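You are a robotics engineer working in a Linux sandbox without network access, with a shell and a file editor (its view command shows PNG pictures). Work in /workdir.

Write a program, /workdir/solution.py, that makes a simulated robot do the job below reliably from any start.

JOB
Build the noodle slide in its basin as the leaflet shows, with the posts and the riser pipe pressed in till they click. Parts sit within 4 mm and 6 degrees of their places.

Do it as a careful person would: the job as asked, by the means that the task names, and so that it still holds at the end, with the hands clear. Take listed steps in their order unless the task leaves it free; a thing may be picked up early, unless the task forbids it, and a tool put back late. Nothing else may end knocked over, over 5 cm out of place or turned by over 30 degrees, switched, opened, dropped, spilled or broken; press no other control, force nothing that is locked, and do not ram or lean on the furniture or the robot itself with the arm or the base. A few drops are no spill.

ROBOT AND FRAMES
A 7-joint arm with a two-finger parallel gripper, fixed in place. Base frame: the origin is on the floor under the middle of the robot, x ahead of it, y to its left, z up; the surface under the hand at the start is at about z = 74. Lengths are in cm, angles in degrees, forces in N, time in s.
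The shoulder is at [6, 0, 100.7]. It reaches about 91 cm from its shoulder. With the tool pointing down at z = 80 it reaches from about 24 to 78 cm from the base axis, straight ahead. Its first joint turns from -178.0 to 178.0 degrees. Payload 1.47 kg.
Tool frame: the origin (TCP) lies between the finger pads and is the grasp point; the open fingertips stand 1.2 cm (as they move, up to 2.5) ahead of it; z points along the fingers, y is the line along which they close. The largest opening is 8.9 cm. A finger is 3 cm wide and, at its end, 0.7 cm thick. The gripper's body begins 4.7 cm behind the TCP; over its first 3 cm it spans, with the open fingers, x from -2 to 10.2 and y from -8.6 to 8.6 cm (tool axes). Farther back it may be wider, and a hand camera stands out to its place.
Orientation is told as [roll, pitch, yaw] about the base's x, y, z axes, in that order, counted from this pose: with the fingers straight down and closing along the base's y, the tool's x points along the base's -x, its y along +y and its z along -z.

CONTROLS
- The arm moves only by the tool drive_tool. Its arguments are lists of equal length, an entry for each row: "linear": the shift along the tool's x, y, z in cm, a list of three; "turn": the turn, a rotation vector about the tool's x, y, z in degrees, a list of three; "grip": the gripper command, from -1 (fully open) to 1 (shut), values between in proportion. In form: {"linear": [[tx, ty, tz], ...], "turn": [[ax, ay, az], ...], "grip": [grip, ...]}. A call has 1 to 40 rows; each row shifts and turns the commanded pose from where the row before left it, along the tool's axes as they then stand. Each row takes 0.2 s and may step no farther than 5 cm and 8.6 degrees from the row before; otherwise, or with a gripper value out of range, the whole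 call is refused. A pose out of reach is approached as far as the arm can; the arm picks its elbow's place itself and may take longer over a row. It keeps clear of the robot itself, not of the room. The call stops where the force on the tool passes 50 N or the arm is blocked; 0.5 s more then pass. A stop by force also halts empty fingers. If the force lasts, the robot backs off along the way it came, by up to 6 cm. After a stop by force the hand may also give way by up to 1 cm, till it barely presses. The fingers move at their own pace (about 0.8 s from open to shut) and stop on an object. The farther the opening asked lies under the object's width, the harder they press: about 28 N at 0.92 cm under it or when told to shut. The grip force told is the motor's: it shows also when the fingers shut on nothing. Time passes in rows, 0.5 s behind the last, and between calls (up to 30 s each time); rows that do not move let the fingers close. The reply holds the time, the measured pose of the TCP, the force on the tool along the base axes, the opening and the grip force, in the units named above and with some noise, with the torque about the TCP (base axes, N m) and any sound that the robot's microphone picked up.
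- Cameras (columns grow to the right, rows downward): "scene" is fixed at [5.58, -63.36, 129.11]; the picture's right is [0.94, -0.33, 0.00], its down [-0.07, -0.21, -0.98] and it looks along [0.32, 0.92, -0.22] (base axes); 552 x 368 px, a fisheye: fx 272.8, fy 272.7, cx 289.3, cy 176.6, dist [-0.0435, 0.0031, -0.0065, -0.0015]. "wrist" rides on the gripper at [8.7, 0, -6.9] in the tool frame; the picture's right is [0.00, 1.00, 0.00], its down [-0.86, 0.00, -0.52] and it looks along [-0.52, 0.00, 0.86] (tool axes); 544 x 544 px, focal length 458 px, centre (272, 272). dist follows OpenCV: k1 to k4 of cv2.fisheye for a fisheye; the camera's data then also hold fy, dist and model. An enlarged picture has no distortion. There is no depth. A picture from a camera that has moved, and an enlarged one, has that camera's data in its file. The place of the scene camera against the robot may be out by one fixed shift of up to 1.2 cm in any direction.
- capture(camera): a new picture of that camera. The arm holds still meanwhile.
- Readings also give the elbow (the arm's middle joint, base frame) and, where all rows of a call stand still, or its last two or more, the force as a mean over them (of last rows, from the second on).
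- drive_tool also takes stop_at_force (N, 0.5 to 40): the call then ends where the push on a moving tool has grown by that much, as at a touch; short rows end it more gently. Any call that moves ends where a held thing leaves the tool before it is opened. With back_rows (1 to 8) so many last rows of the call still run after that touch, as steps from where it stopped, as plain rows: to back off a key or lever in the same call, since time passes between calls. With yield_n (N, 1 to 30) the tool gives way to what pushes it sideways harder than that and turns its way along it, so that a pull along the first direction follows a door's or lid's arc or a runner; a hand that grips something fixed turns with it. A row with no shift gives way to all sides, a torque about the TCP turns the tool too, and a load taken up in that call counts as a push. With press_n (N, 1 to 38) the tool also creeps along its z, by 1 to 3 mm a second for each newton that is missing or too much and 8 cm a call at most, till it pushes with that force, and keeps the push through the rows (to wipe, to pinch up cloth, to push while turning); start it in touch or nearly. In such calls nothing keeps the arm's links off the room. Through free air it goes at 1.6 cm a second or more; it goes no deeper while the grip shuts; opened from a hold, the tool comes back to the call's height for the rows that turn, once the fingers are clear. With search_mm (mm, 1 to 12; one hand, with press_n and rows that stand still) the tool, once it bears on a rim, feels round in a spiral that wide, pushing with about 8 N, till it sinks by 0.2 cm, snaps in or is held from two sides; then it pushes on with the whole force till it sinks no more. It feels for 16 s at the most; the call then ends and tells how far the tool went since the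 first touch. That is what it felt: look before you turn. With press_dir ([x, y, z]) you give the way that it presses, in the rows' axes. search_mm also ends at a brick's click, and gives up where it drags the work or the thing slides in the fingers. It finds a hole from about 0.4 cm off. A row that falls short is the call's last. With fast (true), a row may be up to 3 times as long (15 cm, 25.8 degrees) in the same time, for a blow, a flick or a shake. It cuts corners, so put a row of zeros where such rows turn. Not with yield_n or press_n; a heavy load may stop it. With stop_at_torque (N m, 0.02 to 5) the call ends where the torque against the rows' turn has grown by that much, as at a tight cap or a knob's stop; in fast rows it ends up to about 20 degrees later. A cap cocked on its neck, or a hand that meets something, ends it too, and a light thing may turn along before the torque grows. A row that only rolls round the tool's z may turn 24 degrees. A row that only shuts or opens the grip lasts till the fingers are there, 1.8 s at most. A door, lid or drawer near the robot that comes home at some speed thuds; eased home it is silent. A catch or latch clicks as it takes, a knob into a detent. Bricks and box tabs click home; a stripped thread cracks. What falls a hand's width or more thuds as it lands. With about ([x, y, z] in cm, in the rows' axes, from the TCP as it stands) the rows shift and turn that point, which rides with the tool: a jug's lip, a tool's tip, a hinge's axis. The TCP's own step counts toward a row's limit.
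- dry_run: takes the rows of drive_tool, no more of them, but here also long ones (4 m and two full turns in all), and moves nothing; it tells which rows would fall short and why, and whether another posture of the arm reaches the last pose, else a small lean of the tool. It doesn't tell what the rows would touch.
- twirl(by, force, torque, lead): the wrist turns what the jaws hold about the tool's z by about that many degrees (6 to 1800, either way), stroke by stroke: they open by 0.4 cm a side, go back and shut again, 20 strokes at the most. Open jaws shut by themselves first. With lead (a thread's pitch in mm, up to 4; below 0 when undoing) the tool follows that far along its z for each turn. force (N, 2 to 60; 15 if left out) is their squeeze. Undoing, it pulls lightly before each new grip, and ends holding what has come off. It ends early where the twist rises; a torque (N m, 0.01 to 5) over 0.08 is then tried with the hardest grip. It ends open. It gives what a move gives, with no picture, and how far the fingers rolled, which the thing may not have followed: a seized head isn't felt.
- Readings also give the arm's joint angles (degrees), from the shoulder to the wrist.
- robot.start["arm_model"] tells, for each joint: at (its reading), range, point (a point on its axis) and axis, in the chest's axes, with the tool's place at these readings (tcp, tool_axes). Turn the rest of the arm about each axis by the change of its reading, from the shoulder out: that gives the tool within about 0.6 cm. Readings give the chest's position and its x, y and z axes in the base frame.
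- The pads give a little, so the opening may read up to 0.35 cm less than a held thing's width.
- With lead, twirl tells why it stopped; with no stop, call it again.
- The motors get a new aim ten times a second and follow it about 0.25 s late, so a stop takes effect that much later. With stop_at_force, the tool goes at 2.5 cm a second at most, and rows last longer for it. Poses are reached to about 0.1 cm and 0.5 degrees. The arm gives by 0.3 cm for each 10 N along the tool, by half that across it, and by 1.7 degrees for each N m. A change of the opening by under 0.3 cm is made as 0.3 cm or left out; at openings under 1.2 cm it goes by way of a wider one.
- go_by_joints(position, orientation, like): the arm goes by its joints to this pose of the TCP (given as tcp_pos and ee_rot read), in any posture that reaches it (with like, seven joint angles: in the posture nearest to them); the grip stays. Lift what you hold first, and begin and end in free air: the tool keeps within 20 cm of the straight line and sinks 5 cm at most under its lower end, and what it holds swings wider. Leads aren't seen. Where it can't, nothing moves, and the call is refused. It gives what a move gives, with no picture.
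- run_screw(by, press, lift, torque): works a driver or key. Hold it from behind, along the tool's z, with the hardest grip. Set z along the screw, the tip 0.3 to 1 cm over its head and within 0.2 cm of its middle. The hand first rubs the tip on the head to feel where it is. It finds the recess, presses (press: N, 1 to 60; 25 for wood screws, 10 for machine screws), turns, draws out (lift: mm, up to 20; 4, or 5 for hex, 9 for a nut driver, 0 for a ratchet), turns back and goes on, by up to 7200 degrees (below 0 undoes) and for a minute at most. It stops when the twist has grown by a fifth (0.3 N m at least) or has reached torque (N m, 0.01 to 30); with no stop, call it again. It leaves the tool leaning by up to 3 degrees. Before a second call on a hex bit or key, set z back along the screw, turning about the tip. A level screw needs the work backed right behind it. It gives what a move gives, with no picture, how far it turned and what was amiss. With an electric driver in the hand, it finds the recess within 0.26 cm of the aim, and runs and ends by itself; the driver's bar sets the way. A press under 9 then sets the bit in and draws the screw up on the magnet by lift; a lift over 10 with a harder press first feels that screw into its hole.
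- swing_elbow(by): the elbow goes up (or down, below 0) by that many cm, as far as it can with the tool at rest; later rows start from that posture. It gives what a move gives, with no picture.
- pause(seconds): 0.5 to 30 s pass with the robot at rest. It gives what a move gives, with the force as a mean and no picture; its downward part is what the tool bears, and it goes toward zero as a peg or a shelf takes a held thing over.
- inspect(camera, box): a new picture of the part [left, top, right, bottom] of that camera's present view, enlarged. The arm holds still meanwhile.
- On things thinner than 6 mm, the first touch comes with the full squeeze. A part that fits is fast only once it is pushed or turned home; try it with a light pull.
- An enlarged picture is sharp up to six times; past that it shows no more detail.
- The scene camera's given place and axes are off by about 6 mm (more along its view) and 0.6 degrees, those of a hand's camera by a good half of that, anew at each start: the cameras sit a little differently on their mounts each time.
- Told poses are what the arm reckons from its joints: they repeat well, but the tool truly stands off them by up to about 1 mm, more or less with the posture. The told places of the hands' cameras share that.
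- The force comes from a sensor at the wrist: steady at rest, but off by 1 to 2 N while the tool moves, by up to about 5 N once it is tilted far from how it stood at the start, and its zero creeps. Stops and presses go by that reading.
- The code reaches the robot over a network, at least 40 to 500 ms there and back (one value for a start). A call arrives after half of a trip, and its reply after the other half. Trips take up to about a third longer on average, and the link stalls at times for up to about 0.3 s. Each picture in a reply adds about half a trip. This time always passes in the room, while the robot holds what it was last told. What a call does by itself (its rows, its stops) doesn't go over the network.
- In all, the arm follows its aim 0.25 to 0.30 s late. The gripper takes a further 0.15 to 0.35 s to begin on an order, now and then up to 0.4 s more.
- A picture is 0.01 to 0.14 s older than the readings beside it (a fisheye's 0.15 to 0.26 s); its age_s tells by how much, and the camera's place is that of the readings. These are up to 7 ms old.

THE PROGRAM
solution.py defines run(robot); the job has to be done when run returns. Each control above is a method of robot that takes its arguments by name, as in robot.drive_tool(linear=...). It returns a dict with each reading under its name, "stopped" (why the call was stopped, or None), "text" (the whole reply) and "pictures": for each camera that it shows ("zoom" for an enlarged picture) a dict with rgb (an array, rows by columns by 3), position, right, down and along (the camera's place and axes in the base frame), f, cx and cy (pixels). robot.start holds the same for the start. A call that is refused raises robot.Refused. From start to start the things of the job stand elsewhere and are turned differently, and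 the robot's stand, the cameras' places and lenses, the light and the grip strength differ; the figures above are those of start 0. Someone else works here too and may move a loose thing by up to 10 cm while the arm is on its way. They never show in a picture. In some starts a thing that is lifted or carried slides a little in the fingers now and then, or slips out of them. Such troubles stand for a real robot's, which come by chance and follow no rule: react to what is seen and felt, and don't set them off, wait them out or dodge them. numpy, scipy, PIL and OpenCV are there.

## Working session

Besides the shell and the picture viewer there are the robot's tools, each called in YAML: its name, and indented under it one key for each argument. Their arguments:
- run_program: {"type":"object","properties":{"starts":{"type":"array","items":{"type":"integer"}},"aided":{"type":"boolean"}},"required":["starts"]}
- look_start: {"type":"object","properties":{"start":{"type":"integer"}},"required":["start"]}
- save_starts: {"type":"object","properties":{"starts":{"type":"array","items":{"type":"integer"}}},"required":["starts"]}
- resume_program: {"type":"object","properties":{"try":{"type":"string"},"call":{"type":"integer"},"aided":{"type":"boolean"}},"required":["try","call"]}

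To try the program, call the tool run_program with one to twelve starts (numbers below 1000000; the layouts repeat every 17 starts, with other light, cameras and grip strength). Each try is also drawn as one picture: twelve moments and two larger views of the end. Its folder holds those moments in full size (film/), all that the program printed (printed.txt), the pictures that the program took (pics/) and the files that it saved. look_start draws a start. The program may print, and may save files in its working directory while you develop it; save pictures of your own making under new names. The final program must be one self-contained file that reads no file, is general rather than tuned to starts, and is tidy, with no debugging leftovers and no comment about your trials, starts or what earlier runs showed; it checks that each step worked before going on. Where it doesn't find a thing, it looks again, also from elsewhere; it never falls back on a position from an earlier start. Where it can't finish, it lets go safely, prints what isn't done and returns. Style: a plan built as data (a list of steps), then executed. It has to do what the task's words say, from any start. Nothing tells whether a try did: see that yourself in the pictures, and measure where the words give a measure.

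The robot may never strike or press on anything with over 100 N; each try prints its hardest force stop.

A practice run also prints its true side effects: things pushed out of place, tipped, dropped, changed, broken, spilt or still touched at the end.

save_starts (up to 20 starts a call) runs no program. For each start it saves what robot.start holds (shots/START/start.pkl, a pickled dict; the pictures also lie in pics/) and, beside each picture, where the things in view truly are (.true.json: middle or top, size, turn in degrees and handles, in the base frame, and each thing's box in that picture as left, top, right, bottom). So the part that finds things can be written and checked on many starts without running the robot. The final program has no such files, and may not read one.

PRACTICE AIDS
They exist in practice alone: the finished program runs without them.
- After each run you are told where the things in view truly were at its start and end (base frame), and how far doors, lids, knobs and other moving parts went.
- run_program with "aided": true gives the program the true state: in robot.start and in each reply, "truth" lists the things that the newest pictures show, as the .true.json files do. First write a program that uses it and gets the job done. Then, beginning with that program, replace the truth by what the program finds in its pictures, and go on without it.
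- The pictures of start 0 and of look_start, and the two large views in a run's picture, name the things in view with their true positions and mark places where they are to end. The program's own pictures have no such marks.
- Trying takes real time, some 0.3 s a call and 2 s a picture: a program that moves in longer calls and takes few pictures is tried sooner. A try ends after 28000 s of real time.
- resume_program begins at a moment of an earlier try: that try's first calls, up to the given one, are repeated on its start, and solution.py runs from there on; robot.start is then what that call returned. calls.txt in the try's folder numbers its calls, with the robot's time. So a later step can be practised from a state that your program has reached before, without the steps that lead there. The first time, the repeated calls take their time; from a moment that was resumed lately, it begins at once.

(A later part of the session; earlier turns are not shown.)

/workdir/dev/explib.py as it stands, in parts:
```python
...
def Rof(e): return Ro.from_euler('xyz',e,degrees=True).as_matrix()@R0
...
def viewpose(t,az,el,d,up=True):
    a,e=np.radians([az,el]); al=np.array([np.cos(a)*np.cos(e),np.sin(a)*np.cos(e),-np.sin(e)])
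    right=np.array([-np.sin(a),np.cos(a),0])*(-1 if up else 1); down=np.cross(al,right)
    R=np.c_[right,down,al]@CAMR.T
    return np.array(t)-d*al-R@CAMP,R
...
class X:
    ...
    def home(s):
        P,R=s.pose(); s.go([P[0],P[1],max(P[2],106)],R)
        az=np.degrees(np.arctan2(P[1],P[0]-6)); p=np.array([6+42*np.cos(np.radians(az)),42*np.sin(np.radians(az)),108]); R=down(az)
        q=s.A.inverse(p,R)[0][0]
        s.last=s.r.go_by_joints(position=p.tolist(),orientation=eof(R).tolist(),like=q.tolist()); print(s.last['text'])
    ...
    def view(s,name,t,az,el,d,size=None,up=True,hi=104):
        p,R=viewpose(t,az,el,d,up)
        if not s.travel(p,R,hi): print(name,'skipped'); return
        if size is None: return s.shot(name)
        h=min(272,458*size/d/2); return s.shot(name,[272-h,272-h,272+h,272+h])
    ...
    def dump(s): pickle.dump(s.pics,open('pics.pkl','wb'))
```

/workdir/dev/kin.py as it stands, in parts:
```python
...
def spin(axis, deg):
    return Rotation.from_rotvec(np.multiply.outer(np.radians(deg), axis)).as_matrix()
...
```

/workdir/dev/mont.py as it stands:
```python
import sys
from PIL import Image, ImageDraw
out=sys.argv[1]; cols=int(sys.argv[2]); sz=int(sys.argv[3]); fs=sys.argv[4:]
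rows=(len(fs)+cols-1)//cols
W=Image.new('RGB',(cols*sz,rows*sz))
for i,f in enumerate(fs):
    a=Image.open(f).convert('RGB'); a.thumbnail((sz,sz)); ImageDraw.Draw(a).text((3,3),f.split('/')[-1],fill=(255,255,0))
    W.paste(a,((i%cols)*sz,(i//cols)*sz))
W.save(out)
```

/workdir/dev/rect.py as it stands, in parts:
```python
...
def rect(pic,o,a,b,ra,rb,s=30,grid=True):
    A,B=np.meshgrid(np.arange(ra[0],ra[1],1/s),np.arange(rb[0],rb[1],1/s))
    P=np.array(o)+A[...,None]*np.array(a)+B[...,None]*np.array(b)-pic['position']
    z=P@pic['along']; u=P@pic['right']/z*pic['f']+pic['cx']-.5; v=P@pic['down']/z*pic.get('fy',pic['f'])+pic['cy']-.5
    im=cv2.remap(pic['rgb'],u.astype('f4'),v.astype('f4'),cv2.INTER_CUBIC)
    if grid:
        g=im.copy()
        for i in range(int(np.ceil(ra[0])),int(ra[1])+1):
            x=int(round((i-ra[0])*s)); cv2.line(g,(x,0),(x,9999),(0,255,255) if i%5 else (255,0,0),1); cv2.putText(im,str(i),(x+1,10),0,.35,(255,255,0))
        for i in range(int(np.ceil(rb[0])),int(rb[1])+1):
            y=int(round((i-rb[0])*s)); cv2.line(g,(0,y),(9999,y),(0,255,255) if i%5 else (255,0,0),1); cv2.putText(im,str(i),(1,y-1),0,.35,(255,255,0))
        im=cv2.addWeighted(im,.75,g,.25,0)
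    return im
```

View /workdir/pics/a.png

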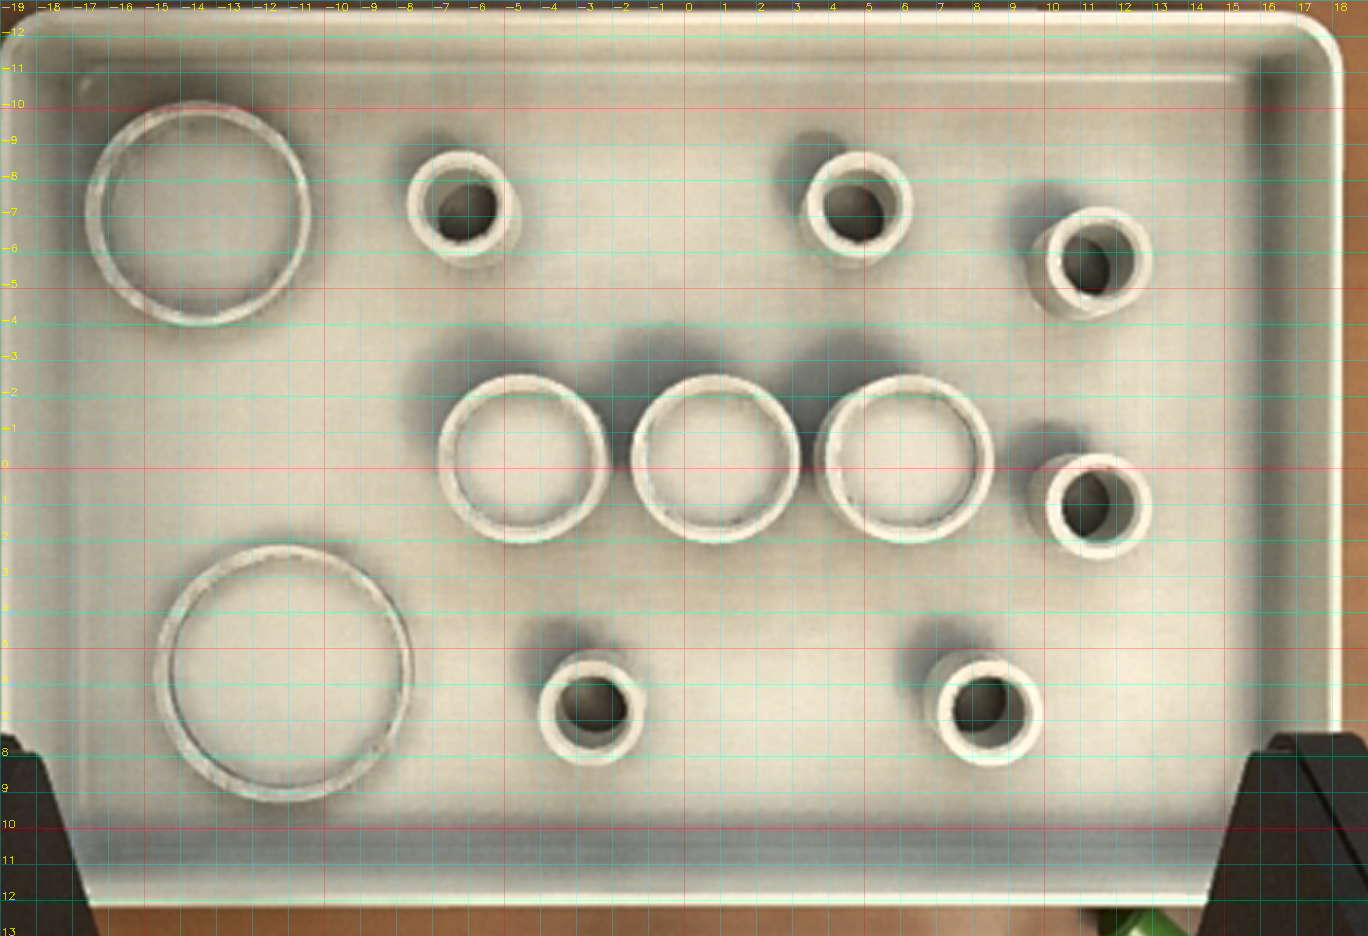

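View /workdir/pics/b.png

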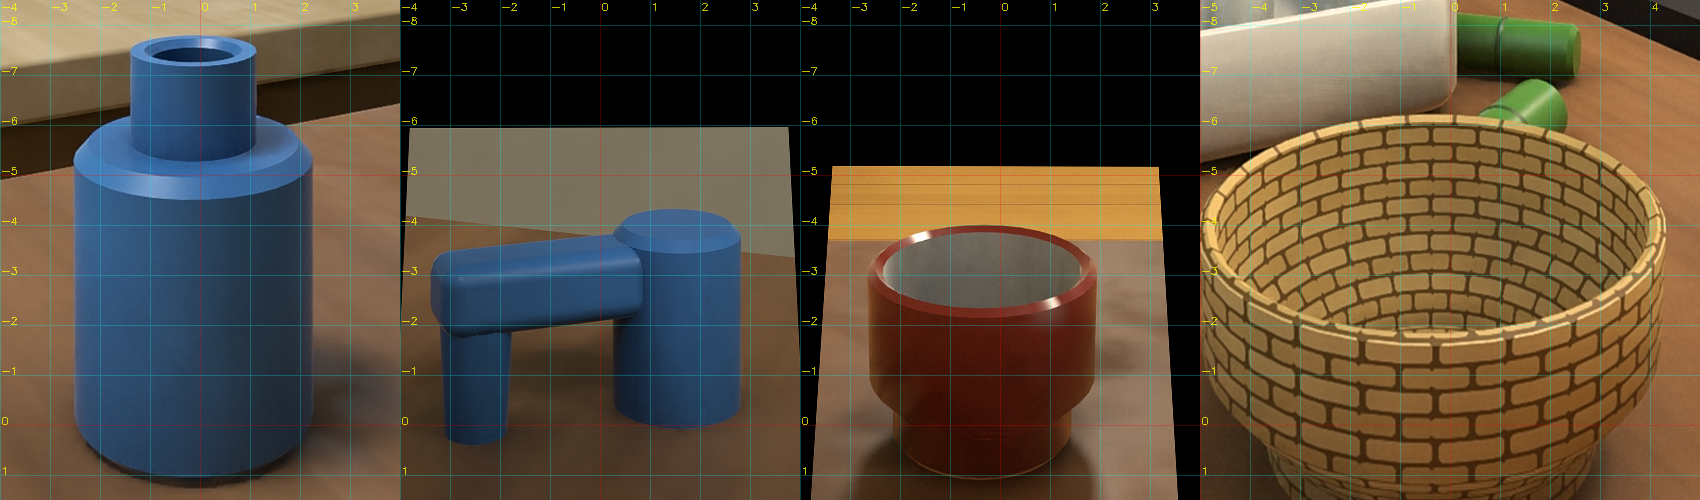

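```bash
cd /workdir; cat > dev/mfit.py <<'E'
# measuring tool: parametric meshes fitted to edges in several views
import numpy as np, cv2, pickle
from scipy.spatial.transform import Rotation
def pose(p=(0,0,0),R=None):
    T=np.eye(4); T[:3,3]=p
    if R is not None: T[:3,:3]=R
    return T
def rot(*rv): return Rotation.from_rotvec(rv,degrees=True).as_matrix()
def apply(T,P): return P@T[:3,:3].T+T[:3,3]
def lathe(profile,at=(0,0,0),n=32,arc=360):
    r,z=np.array(profile,float).T; a=np.radians(np.linspace(0,arc,n+1))
    return np.stack([np.outer(r,np.cos(a)),np.outer(r,np.sin(a)),np.outer(z,np.ones(n+1))],-1)+at
def rounded(profile,hx,hy,n=5,at=(0,0,0)):
    r,z=np.array(profile,float).T
    a=np.concatenate([np.linspace(90*k,90*k+90,n+1) for k in range(4)]+[[0]]); k=np.r_[np.repeat(np.arange(4),n+1),0]
    cx=np.array([1,-1,-1,1])[k]*hx; cy=np.array([1,1,-1,-1])[k]*hy; a=np.radians(a)
    f=(r>=0)[:,None]
    return np.stack([(np.outer(r,np.cos(a))+cx)*f,(np.outer(r,np.sin(a))+cy)*f,np.outer(z,np.ones(len(a)))],-1)+at
class Shape:
    def __init__(s,grids):
        s.V=np.concatenate([g.reshape(-1,3) for g in grids]); F=[]; o=0; G=[]
        for gi,g in enumerate(grids):
            i=o+np.arange(g.shape[0]*g.shape[1]).reshape(g.shape[:2]); o+=i.size
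            a,b,c,d=i[:-1,:-1].ravel(),i[:-1,1:].ravel(),i[1:,1:].ravel(),i[1:,:-1].ravel()
            F+= [np.c_[a,b,c],np.c_[a,c,d]]; G+=[gi]*(2*len(a))
        F=np.concatenate(F); _,first,inv=np.unique(np.round(s.V,4)+0.,axis=0,return_index=True,return_inverse=True); F=first[inv.ravel()][F]
        N=np.cross(s.V[F[:,1]]-s.V[F[:,0]],s.V[F[:,2]]-s.V[F[:,0]]); A=np.linalg.norm(N,axis=1); k=A>1e-7
        s.F,s.N=F[k],N[k]/A[k,None]
        E=np.sort(s.F[:,[0,1,1,2,2,0]].reshape(-1,2),1); fid=np.arange(len(E))//3
        s.E,i0=np.unique(E,axis=0,return_index=True); _,i1=np.unique(E[::-1],axis=0,return_index=True)
        s.EF=np.c_[fid[i0],fid[::-1][i1]]
        s.sharp=((s.N[s.EF[:,0]]*s.N[s.EF[:,1]]).sum(1)<0.9)
class View:
    def __init__(s,pic):
        s.rgb=pic['rgb']; s.f=pic['f']; s.c=np.array([pic['cx'],pic['cy']])-.5
        s.told=pose(pic['position'],Rotation.from_matrix(np.c_[pic['right'],pic['down'],pic['along']]).as_matrix()); s.T=s.told
        s.bl={}
    def cal(s,d): s.T=s.told@pose(d[:3],rot(*d[3:]))
    def cam(s,P): return (P-s.T[:3,3])@s.T[:3,:3]
    def proj(s,P):
        C=s.cam(P); return C[...,:2]/np.maximum(C[...,2:],1)*s.f+s.c
    def blur(s,b):
        if b not in s.bl: s.bl[b]=cv2.GaussianBlur(s.rgb.astype('f4'),(0,0),b)
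        return s.bl[b]
def hidden(v,P,tri):
    C=v.cam(P); u=C[:,:2]/C[:,2:]; K=v.cam(tri); K=K[(K[...,2]>0.5).all(1)]; t=K[...,:2]/K[...,2:]
    lo,hi=t.min(1),t.max(1)
    i,j=np.nonzero((u[:,:1]>lo[:,0])&(u[:,:1]<hi[:,0])&(u[:,1:]>lo[:,1])&(u[:,1:]<hi[:,1]))
    d=t[j]-u[i,None]; e=np.roll(d,-1,1); f=np.roll(d,-2,1); w=e[...,0]*f[...,1]-e[...,1]*f[...,0]; w/=w.sum(1,keepdims=True)+1e-18
    hit=(w>0).all(1)&(1/((w/K[j,:,2]).sum(1)+1e-18)<C[i,2]-0.1)
    return np.bincount(i[hit],minlength=len(P))>0
def samples(sh,T,v,spacing=5,occ=None):
    V=apply(T,sh.V); front=((sh.N@T[:3,:3].T)*(v.T[:3,3]-V[sh.F[:,0]])).sum(1)>0
    a,b=front[sh.EF].T; e=sh.E[(a!=b)|(sh.sharp&a)]
    U=v.proj(V); d=U[e[:,1]]-U[e[:,0]]; L=np.linalg.norm(d,axis=1); n=np.minimum(np.ceil(L/spacing),300).astype(int)
    k=np.repeat(np.arange(len(e)),n); t=(np.arange(len(k))-np.repeat(np.cumsum(n)-n,n)+.5)/n[k]
    e=e[k]; P=V[e[:,0]]*(1-t[:,None])+V[e[:,1]]*t[:,None]; u=v.proj(P); nrm=d[k][:,::-1]*[1,-1]/L[k,None]; w=L[k]/n[k]/spacing
    ok=(u>4).all(1)&(u<np.array(v.rgb.shape[1::-1])-5).all(1)
    tri=V[sh.F[front]]
    if occ is not None: tri=np.concatenate([tri,occ])
    ok[ok]=~hidden(v,P[ok],tri)
    return e[ok],t[ok],u[ok],nrm[ok],w[ok]
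def peaks(v,u,nrm,rng):
    im=v.blur(max(0.6,round(rng/6,1))); s=np.arange(-rng-1,rng+1.01,max(.5,rng/12)); tan=nrm[:,::-1]*[1,-1]; pr=0
    for o in (-1.5,0,1.5):
        q=(u[:,None]+s[:,None]*nrm[:,None]+o*tan[:,None]).astype('f4'); pr=pr+cv2.remap(im,q[...,0],q[...,1],cv2.INTER_CUBIC,borderMode=cv2.BORDER_REPLICATE)/3
    h=s[1]-s[0]; g=np.linalg.norm(pr[:,2:]-pr[:,:-2],axis=2)/(2*h); s=s[1:-1]
    m=g[:,1:-1]; pk=(m>=g[:,2:])&(m>g[:,:-2]); sc=pk*m/(m+6)*np.exp(-.5*(s[1:-1]/(rng*.55))**2)
    j=sc.argmax(1); i=np.arange(len(j)); a,b,c=g[i,j],g[i,j+1],g[i,j+2]
    return s[j+1]+h*np.clip(.5*(a-c)/(a-2*b+c-1e-6),-.5,.5),(sc[i,j]>0)*b**2/(b**2+16)
def box(lo,hi):
    lo,hi=np.array(lo),np.array(hi); c=(lo+hi)/2; h=(hi-lo)/2
    return rounded([(-1,-h[2]),(0,-h[2]),(0,h[2]),(-1,h[2])],h[0],h[1],1,c)
def fingers(d):
    from rect import Rof
    w=d['width']/2; tip=2.52-5.5+np.sqrt(5.5**2-(w-.9)**2)
    sh=Shape([box([-2,w-.3,-6],[2,w+2,tip+.4]),box([-2,-w-2,-6],[2,-w+.3,tip+.4])])
    return apply(pose(d['tcp'],Rof(d['rot'])),sh.V)[sh.F]
def fit(build,p0,free,shots,cal,ranges,prior={},verbose=True,freecal=False):
    """build(p)->(grids,T); shots: list of (View,occ,calkey)"""
    p=dict(p0); cal={k:np.array(c,float) for k,c in cal.items()}; keys=sorted(cal)
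    for rng in ranges:
        g,Ts=build(p); sh=Shape(g); alt=[]
        for k in free:
            q=dict(p); q[k]+=1e-3; g2,T2=build(q); alt.append((np.concatenate([x.reshape(-1,3) for x in g2]),T2))
        Js=[];rs=[];ws=[]
        for v,occ,ck in shots:
            v.cal(cal[ck]); e,t,u,nrm,w=samples(sh,Ts[ck],v,occ=occ)
            if len(u)==0: continue
            r,c=peaks(v,u,nrm,rng*(v.f/457.7)**.5); pt=lambda V,T:apply(T,V[e[:,0]]*(1-t[:,None])+V[e[:,1]]*t[:,None])
            J=[((v.proj(pt(V,T[ck]))-u)*nrm).sum(1)/1e-3 for V,T in alt]
            if freecal:
                for kk in keys:
                    for i in range(6):
                        if kk!=ck: J.append(0*r); continue
                        v.cal(cal[ck]+np.eye(6)[i]*1e-3); J.append(((v.proj(pt(sh.V,Ts[ck]))-u)*nrm).sum(1)/1e-3)
                v.cal(cal[ck])
            sc=(v.f/457.7)**.5; Js.append(np.array(J).T/sc); rs.append(r/sc); ws.append(w*c)
        J,r,w=np.concatenate(Js),np.concatenate(rs),np.concatenate(ws); x=np.zeros(J.shape[1]); k=max(.4,rng/4)
        for _ in range(6):
            W=w/(1+((r-J@x)/k)**2); H=J.T@(J*W[:,None]); x=np.linalg.solve(H+np.eye(len(x))*30*k,J.T@(W*r))
        for i,kk in enumerate(free): p[kk]+=x[i]
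        if freecal:
            for i,kk in enumerate(keys): cal[kk]+=x[len(free)+6*i:len(free)+6*i+6]
    if verbose: print('n',len(r),'med',np.median(abs(r[w>.3])).round(3),{k:round(float(p[k]),3) for k in free},{k:np.round(c,3) for k,c in cal.items()} if freecal else '')
    return p,cal
def draw(build,p,shots,cal,out,cols=3,sz=544):
    g,Ts=build(p); sh=Shape(g); ims=[]
    for v,occ,ck in shots:
        v.cal(cal[ck]); u=samples(sh,Ts[ck],v,4,occ)[2]; k=sz/544; im=cv2.resize(v.rgb,(sz,sz))
        for a in ((u+.5)*k-.5): im[int(round(a[1])),int(round(a[0]))]=(255,0,255)
        ims.append(im)
    while len(ims)%cols: ims.append(ims[0]*0)
    cv2.imwrite(out,np.vstack([np.hstack(ims[i:i+cols]) for i in range(0,len(ims),cols)])[...,::-1])
def load(run,key):
    return {d['name']:(View(d['pic']),fingers(d),key) for d in pickle.load(open(f'/workdir/runs/{run}/pics.pkl','rb')) if not d['name'].startswith('g_')}
E
cat > dev/m_basin.py <<'E'
from mfit import *
A=load('006_start1',1); B=load('005_start2',2)
p=dict(x1=41.7,y1=5.,a1=-90.,x2=47.1,y2=16.8,a2=-88.,
 t0x=-6.,t0y=7.,t1x=5.,t1y=7.,m0x=11.7,m0y=5.5,m1x=11.7,m1y=-1.3,s0x=-2.4,s0y=-7.,s1x=8.6,s1y=-7.,d0x=-4.3,d0y=0.,d1x=1.,d1y=0.,d2x=6.3,d2y=0.,px=-14.,py=7.,nx=-11.5,ny=-6.3,
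 fl=.5,sh=3.3,so=1.5,si=1.2,dh=4.3,do=2.3,di=2.0,df=3.3,ph=1.5,po=3.3,pi=2.95,nh=1.2,no=3.8,ni=3.5,H=3.6,hx=18.,hy=12.,cr=2.)
def build(p):
    g=[]; fl=p['fl']
    for k in ('t0','t1','m0','m1','s0','s1'): g.append(lathe([(p['so'],fl),(p['so'],p['sh']),(p['si'],p['sh']),(p['si']-.15,p['sh']-.2),(p['si']-.15,.8),(0,.8)],(p[k+'x'],p[k+'y'],0)))
    for k in ('d0','d1','d2'): g.append(lathe([(p['do'],fl),(p['do'],p['dh']),(p['di'],p['dh']),(p['di']-.1,p['df']),(0,p['df'])],(p[k+'x'],p[k+'y'],0)))
    for k in 'pn': g.append(lathe([(p[k+'o'],fl),(p[k+'o'],p[k+'h']),(p[k+'i'],p[k+'h']),(p[k+'i']-.1,fl)],(p[k+'x'],p[k+'y'],0)))
    c=p['cr']; g.append(rounded([(c,0),(c,p['H']),(c-.35,p['H']),(c-.35,fl)],p['hx']-c,p['hy']-c))
    return g,{k:pose((p[f'x{k}'],p[f'y{k}'],74),rot(0,0,p[f'a{k}'])) for k in (1,2)}
shots=[A[k] for k in A if k.startswith('basin')]+[B[k] for k in B if k.startswith('basin')]
cal={1:np.zeros(6),2:np.zeros(6)}
p,cal=fit(build,p,['H','dh','sh'],shots,cal,[10,10,8,8,6,6,5],freecal=True)
fr=[k for k in p if k not in('x1','y1','a1','fl')]+['x1','y1','a1']
p,cal=fit(build,p,fr,shots,cal,[5,4,4,3,3,3,2,2,2,2],freecal=True)
p,cal=fit(build,p,fr,shots,cal,[2,2,2,2,1.5,1.5,1.5],freecal=True)
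pickle.dump((p,cal),open('/workdir/dev/basin_fit.pkl','wb'))
draw(build,p,[A['basin0'],A['basin4'],A['basin8'],B['basin_side'],B['basin_-5_0'],B['basin_-5_10']],cal,'/workdir/pics/a.png')
E
cd dev; time python3 m_basin.py
```

```text
Traceback (most recent call last):
  File "/workdir/dev/m_basin.py", line 2, in <module>
    A=load('006_start1',1); B=load('005_start2',2)
                              ~~~~^^^^^^^^^^^^^^^^
  File "/workdir/dev/mfit.py", line 116, in load
    return {d['name']:(View(d['pic']),fingers(d),key) for d in pickle.load(open(f'/workdir/runs/{run}/pics.pkl','rb')) if not d['name'].startswith('g_')}
                                      ~~~~~~~^^^
  File "/workdir/dev/mfit.py", line 76, in fingers
    w=d['width']/2; tip=2.52-5.5+np.sqrt(5.5**2-(w-.9)**2)
      ~^^^^^^^^^
KeyError: 'width'

real	0m0.523s
user	0m0.521s
sys	0m0.110s
```

View /workdir/pics/a.png

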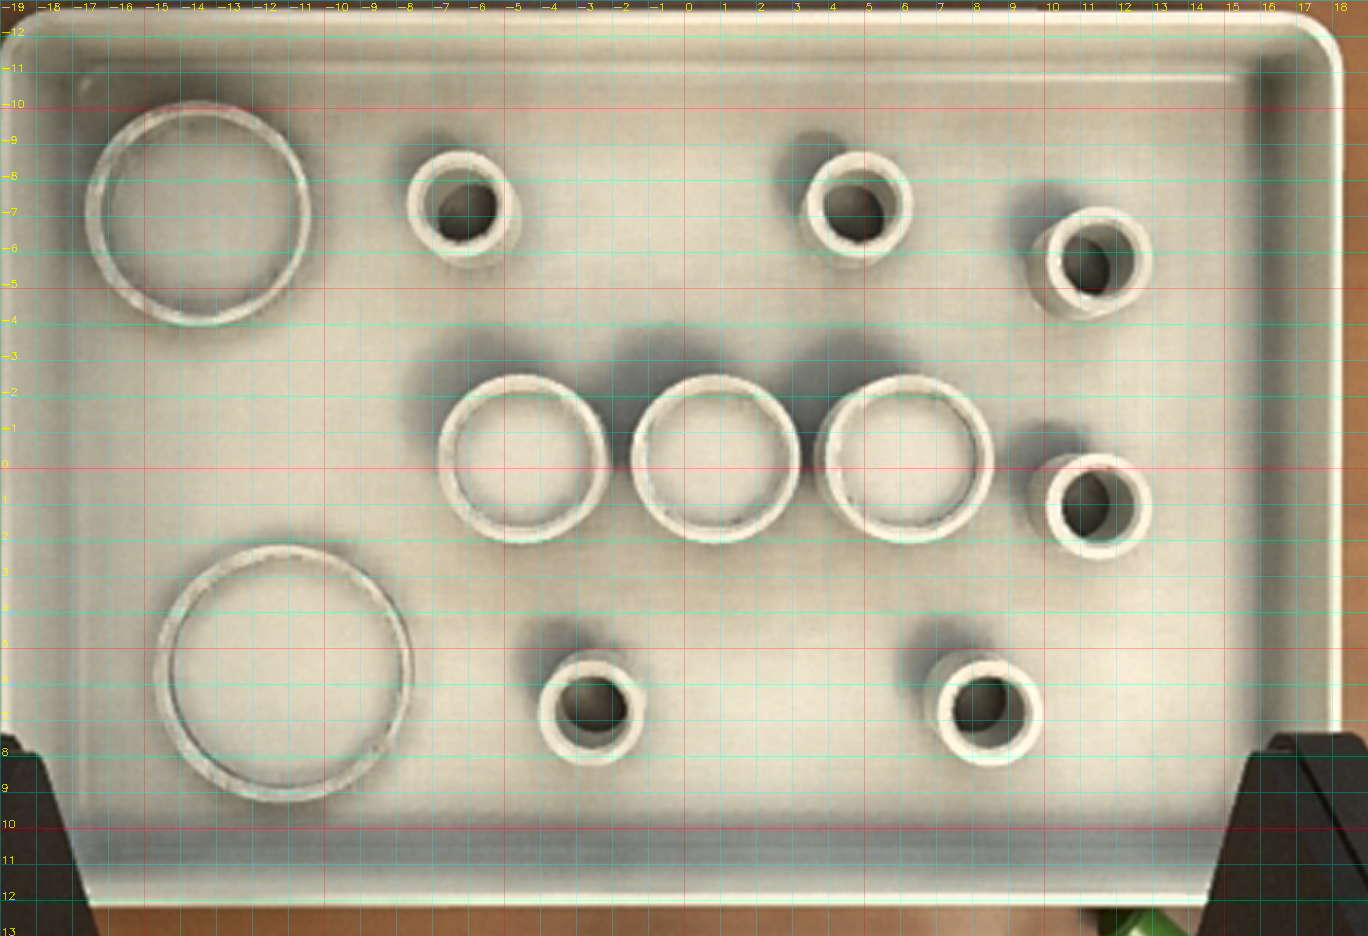

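```bash
cd /workdir/dev; sed -i "s/d\['width'\]/d.get('width',8.89)/" mfit.py; time python3 m_basin.py
```

```text
n 27999 med 1.041 {'H': 4.349, 'dh': 4.091, 'sh': 3.265} {1: array([-0.017,  0.247,  0.241,  0.09 ,  0.472, -0.045]), 2: array([ 0.196,  0.006,  0.053,  0.459,  0.158, -0.2  ])}
n 28476 med 0.261 {'x2': 47.088, 'y2': 16.153, 'a2': -88.181, 't0x': -5.821, 't0y': 7.011, 't1x': 5.186, 't1y': 7.008, 'm0x': 11.797, 'm0y': 5.504, 'm1x': 11.796, 'm1y': -1.301, 's0x': -2.225, 's0y': -6.994, 's1x': 8.792, 's1y': -7.004, 'd0x': -4.022, 'd0y': 0.008, 'd1x': 1.183, 'd1y': 0.006, 'd2x': 6.392, 'd2y': -0.0, 'px': -13.904, 'py': 7.028, 'nx': -11.384, 'ny': -6.255, 'sh': 3.216, 'so': 1.458, 'si': 1.17, 'dh': 4.202, 'do': 2.263, 'di': 2.017, 'df': 3.531, 'ph': 1.407, 'po': 3.211, 'pi': 3.023, 'nh': 0.995, 'no': 3.741, 'ni': 3.548, 'H': 4.24, 'hx': 17.999, 'hy': 12.002, 'cr': 1.595, 'x1': 41.78, 'y1': 4.993, 'a1': -90.297} {1: array([ 0.306, -0.087,  0.432, -0.348,  0.101,  0.257]), 2: array([-0.569, -0.145,  0.192,  0.265,  0.205, -0.035])}
n 28448 med 0.244 {'x2': 47.092, 'y2': 15.737, 'a2': -88.184, 't0x': -5.822, 't0y': 7.012, 't1x': 5.186, 't1y': 7.009, 'm0x': 11.798, 'm0y': 5.505, 'm1x': 11.798, 'm1y': -1.301, 's0x': -2.226, 's0y': -6.996, 's1x': 8.794, 's1y': -7.005, 'd0x': -4.024, 'd0y': 0.008, 'd1x': 1.183, 'd1y': 0.005, 'd2x': 6.393, 'd2y': -0.001, 'px': -13.91, 'py': 7.037, 'nx': -11.388, 'ny': -6.269, 'sh': 3.214, 'so': 1.459, 'si': 1.172, 'dh': 4.202, 'do': 2.263, 'di': 2.019, 'df': 3.53, 'ph': 1.408, 'po': 3.212, 'pi': 3.021, 'nh': 0.932, 'no': 3.752, 'ni': 3.554, 'H': 4.239, 'hx': 18.002, 'hy': 12.004, 'cr': 1.591, 'x1': 41.78, 'y1': 4.993, 'a1': -90.294} {1: array([ 0.305, -0.086,  0.427, -0.347,  0.101,  0.254]), 2: array([-0.988, -0.144,  0.188,  0.261,  0.206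, -0.028])}
real	0m12.920s
user	0m14.941s
sys	0m0.419s
```

View /workdir/pics/a.png

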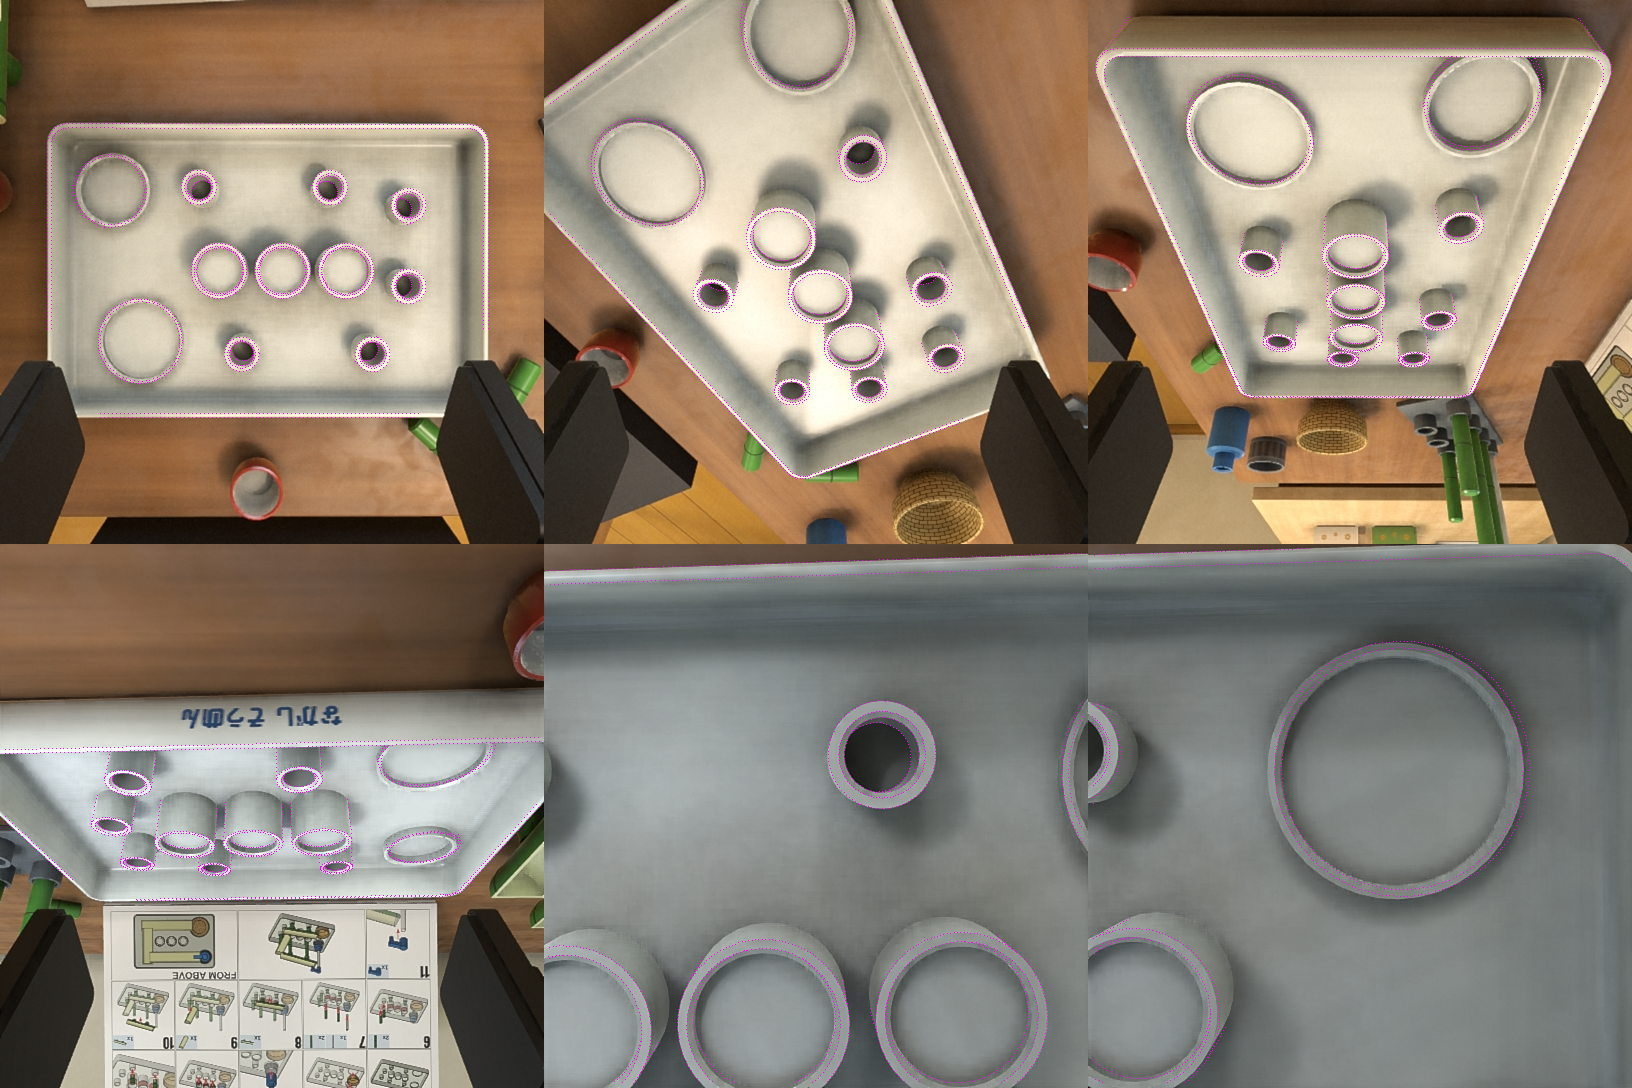

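```bash
cd /workdir; cat > dev/e3.py <<'E'
def run(robot):
    x=X(robot); T=robot.start['truth']
    G=lambda n,i=0:[o for o in T if o['name']==n][i]
    x.home()
    b=np.array(G('noodle basin')['centre']); b[2]=76; Rb=spin(np.array([0,0,1.]),G('noodle basin')['yaw'])
    for i,(az,el,d) in enumerate([(0,100,38),(90,100,36),(-90,100,36),(140,115,34),(-130,115,34),(0,135,34)]):
        x.view(f'basin{i}',b,az,el,d)
    for n,c,sz in (('pr',[-14,7,-1],9),('nr',[-11.4,-6.3,-1],10),('dh',[-4,0,1.5],8),('so',[8.8,-7,.5],5)):
        x.view(f'basin{n}a',b+Rb@c,0,95,22,sz)
        x.view(f'basin{n}b',b+Rb@c,90 if n!='so' else -60,140,22,sz)
    c=G('pump screen')['centre']; x.view('reen_a',c,-40,100,24,9); x.view('reen_b',c,30,150,24,9)
    c=G('noodle strainer')['centre']; x.view('iner_a',c,0,100,24,12); x.view('iner_b',c,-70,160,24,12)
    c=G('water pump')['centre']; x.view('pump_a',c,0,110,24,10); x.view('pump_b',c,-40,155,24,10)
    c=np.array(G('pump spout')['centre']); x.view('spout_a',c,60,100,22,8); x.view('spout_b',c,150,155,22,8); x.view('spout_c',c,-10,150,22,8)
    c=np.array(G('relish dish')['centre']); x.view('dish_a',c,60,100,22,7); x.view('dish_b',c,0,160,22,7)
    for n,i in (('long chute',0),('long chute',1),('short chute',0)):
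        o=G(n,i); c=np.array(o['centre']); nm=n[0]+'ch'+str(i)
        x.view(nm+'_a',c,50,85,28,26)
        for k,a in enumerate((90,-90,0,180)):
            p,R=viewpose(c,o['yaw']+a,152,27)
            if p[0]<66 or p[1]>48: x.view(nm+'_'+'bcde'[k],c,o['yaw']+a,152,27,26)
    x.dump()
E
cat dev/kin.py dev/explib.py dev/e3.py > solution.py; python3 -c "
import json
for o in json.load(open('shots/8/pics/000_scene.true.json'))['things']: print(o['name'],o['centre'],o['yaw'])"
```

```text
noodle basin [42.9, 15.3, 76.1] -91.0
long chute [59.9, 30.6, 76.7] -90.0
short chute [61.6, 62.9, 76.5] 70.0
long chute [50.7, 47.5, 76.7] 180.0
relish dish [41.4, 54.6, 75.6] 65.0
relish dish [36.6, 65.7, 75.6] 76.0
relish dish [34.0, 46.0, 75.6] 164.0
pump screen [60.3, -34.3, 75.8] 131.0
water pump [66.0, -15.1, 77.6] -140.0
pump spout [44.5, 39.6, 75.8] -169.0
noodle strainer [35.5, -14.9, 76.2] -120.0
short post [59.4, 6.8, 75.0] -15.0
short post [40.6, -25.3, 75.0] 83.0
medium post [53.1, -22.5, 80.0] -90.0
medium post [58.3, -10.0, 80.0] -90.0
tall post [58.3, -15.0, 82.3] -90.0
```

run_program:
  starts: [8]
  aided: true

```text
start 8: the program ran to its end; ended at 209 s after 61 calls; force stops 0; side effects: none; picture: runs/007_start8/film.png
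truly, at the start (base frame, cm): noodle basin middle [42.9, 15.3, 76.1], turned -91.0 degrees; long chute middle [59.9, 30.6, 76.7], turned -90.0 degrees; short chute middle [61.6, 62.9, 76.5], turned 70.0 degrees; long chute middle [50.7, 47.5, 76.7], turned 180.0 degrees; relish dish middle [41.4, 54.6, 75.6], turned 65.0 degrees; relish dish middle [36.6, 65.7, 75.6], turned 76.0 degrees; relish dish middle [34.0, 46.0, 75.6], turned 164.0 degrees; pump screen middle [60.3, -34.3, 75.8], turned 131.0 degrees; water pump middle [66.0, -15.1, 77.6], turned -140.0 degrees; pump spout middle [44.5, 39.6, 75.8], turned -169.0 degrees; noodle strainer middle [35.5, -14.9, 76.2], turned -120.0 degrees; short post middle [59.4, 6.8, 75.0], turned -15.0 degrees; short post middle [40.6, -25.3, 75.0], turned 83.0 degrees; medium post middle [53.1, -22.5, 80.0], turned -90.0 degrees; medium post middle [58.3, -10.0, 80.0], turned -90.0 degrees; tall post middle [58.3, -15.0, 82.3], turned -90.0 degrees
truly, at the end (base frame, cm): noodle basin middle [42.9, 15.3, 76.1], turned -91.0 degrees; long chute middle [59.9, 30.6, 76.7], turned -90.0 degrees; short chute middle [61.6, 62.9, 76.5], turned 70.0 degrees; long chute middle [50.7, 47.5, 76.7], turned 180.0 degrees; relish dish middle [41.4, 54.6, 75.6], turned 65.0 degrees; relish dish middle [36.6, 65.7, 75.6], turned 76.0 degrees; relish dish middle [34.0, 46.0, 75.6], turned 164.0 degrees; pump screen middle [60.3, -34.3, 75.8], turned 131.0 degrees; water pump middle [66.0, -15.1, 77.6], turned -140.0 degrees; pump spout middle [44.5, 39.6, 75.8], turned -169.0 degrees; noodle strainer middle [35.5, -14.9, 76.2], turned -120.0 degrees; short post middle [59.4, 6.8, 75.0], turned -15.0 degrees; short post middle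 [40.6, -25.3, 75.0], turned 83.0 degrees; medium post middle [53.1, -22.5, 80.0], turned -90.0 degrees; medium post middle [58.3, -10.0, 80.0], turned -90.0 degrees; tall post middle [58.3, -15.0, 82.3], turned -90.0 degrees
1679248    0.          151.         -133.28555578
   135.97203436  177.86440657]] [ True False False]
lch0_e skipped
plan [ 47.   9.   0. 127.  12.   8. -14.] got [32.8, 9.5, 13.8, 126.7, 2.5, 8.2, -6.5]
plan [ 31.  16.   0. 118.  45.  38.  87.] got [26.7, 16.4, 4.5, 117.7, 43.8, 37.5, 87.5]
no ik [50.7        60.3341207  87.87700504] [[  28.5703478     5.12885126    0.          106.07766455   32.51036174
    57.38793302  103.52993527]
 [  56.26146385   -0.37400404    0.          163.20705075 -178.52577641
    50.95710108  150.73134754]
 [  54.42580278   32.81429524    0.          170.64166966 -178.46294552
   101.66756507  151.35581408]] [ True False False]
lch1_c skipped
plan [ 64.  18.   0. 114. -44.  42. -84.] got [42.2, 20.0, 23.8, 113.2, -52.4, 46.8, -79.7]
no ik [63.5341207  47.5        87.87700504] [[  65.86254271    7.68313354    0.          102.46408703  -32.49242423
    60.59446981 -100.31862185]
 [  36.05826392   -1.29189628    0.          164.02805645  178.37616293
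    47.98084021 -147.55617232]
 [  42.36321015   24.95376944    0.          171.7875333   182.58056105
    90.38898248 -141.73420229]] [ True False False]
lch1_e skipped
plan [48. 44.  0. 74.  2. 26. -3.] got [41.2, 43.9, 9.9, 74.4, -10.8, 25.9, 4.3]
no ik [49.53987149 67.2895278  87.67700504] [[  48.28447496   39.61863659    0.           64.05955478    1.36491981
    39.94035935   -2.51633214]
 [  71.70886287  131.66427502    0.           51.         -104.70751243
   149.74324432  162.69937087]
 [  66.83528081   91.34822059    0.           26.          -31.6569065
   101.73262494 -102.60868388]] [ True False False]
sch0_b skipped
no ik [73.66012851 58.5104722  87.67700504] [[  48.28447496   39.61863659    0.           64.05955478    1.36491981
    39.94035935   -2.51633214]
 [  38.8897088     8.65271779    0.          127.55980953  168.62737862
    13.57259889 -115.25499993]
 [  38.42190955   17.24133578    0.          131.52032537  166.97194852
    26.90861646 -112.26121069]] [ True False False]
sch0_c skipped
no ik [65.9895278  74.96012851 87.67700504] [[  48.28447496   39.61863659    0.           64.05955478    1.36491981
    39.94035935   -2.51633214]
 [  51.78583108   45.51616699    0.          153.11448907 -180.49112053
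   104.22476662  167.71347199]
 [  53.74267778   50.31911924    0.          151.7679253  -178.95885363
   107.39082847  166.96038311]] [ True False False]
sch0_d skipped
plan [ 43.  38.   0.  88.  29.  29. 130.] got [45.5, 38.3, -3.4, 87.9, 32.9, 29.7, 127.9]
```

```bash
cd /workdir/runs/007_start8; ls *.png | tr '\n' ' '; python3 ../../dev/mont.py ../../pics/a.png 5 340 basinpr?.png basinnr?.png basindh?.png basinso?.png reen_b.png iner_b.png spout_b.png spout_c.png lch0_[b-e].png lch1_[b-e].png sch0_[b-e].png
```

```text
basin0.png basin1.png basin2.png basin3.png basin4.png basin5.png basindha.png basindhb.png basinnra.png basinnrb.png basinpra.png basinprb.png basinsob.png dish_a.png film.png iner_a.png iner_b.png lch0_a.png lch0_c.png lch0_d.png lch1_a.png lch1_b.png lch1_d.png pump_a.png reen_a.png sch0_a.png sch0_e.png spout_a.png spout_b.png Traceback (most recent call last):
  File "/workdir/runs/007_start8/../../dev/mont.py", line 7, in <module>
    a=Image.open(f).convert('RGB'); a.thumbnail((sz,sz)); ImageDraw.Draw(a).text((3,3),f.split('/')[-1],fill=(255,255,0))
      ~~~~~~~~~~^^^
    fp = builtins.open(filename, "rb")
FileNotFoundError: [Errno 2] No such file or directory: 'reen_b.png'
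```

View /workdir/pics/a.png

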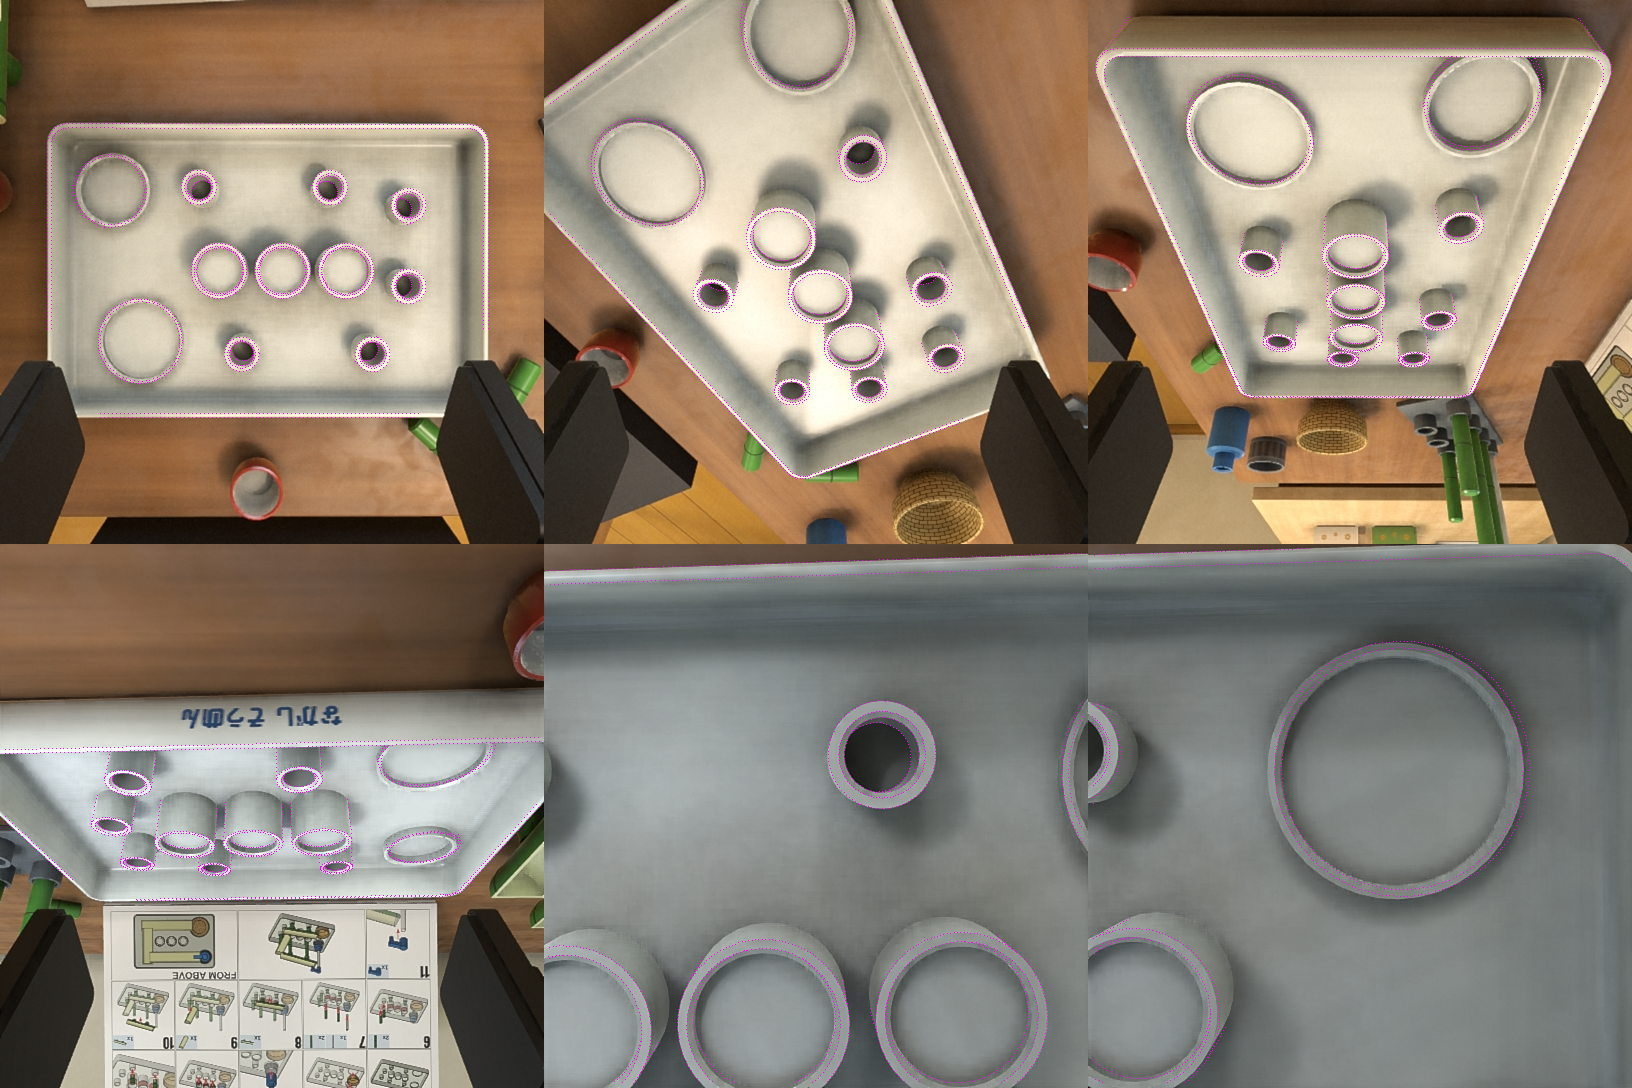

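```bash
cd /workdir/runs/007_start8; python3 ../../dev/mont.py ../../pics/a.png 4 400 basinpr?.png basinnr?.png basindh?.png basinso?.png iner_b.png spout_b.png lch0_[b-e].png lch1_[b-e].png sch0_[b-e].png
```

```text
(no output)
```

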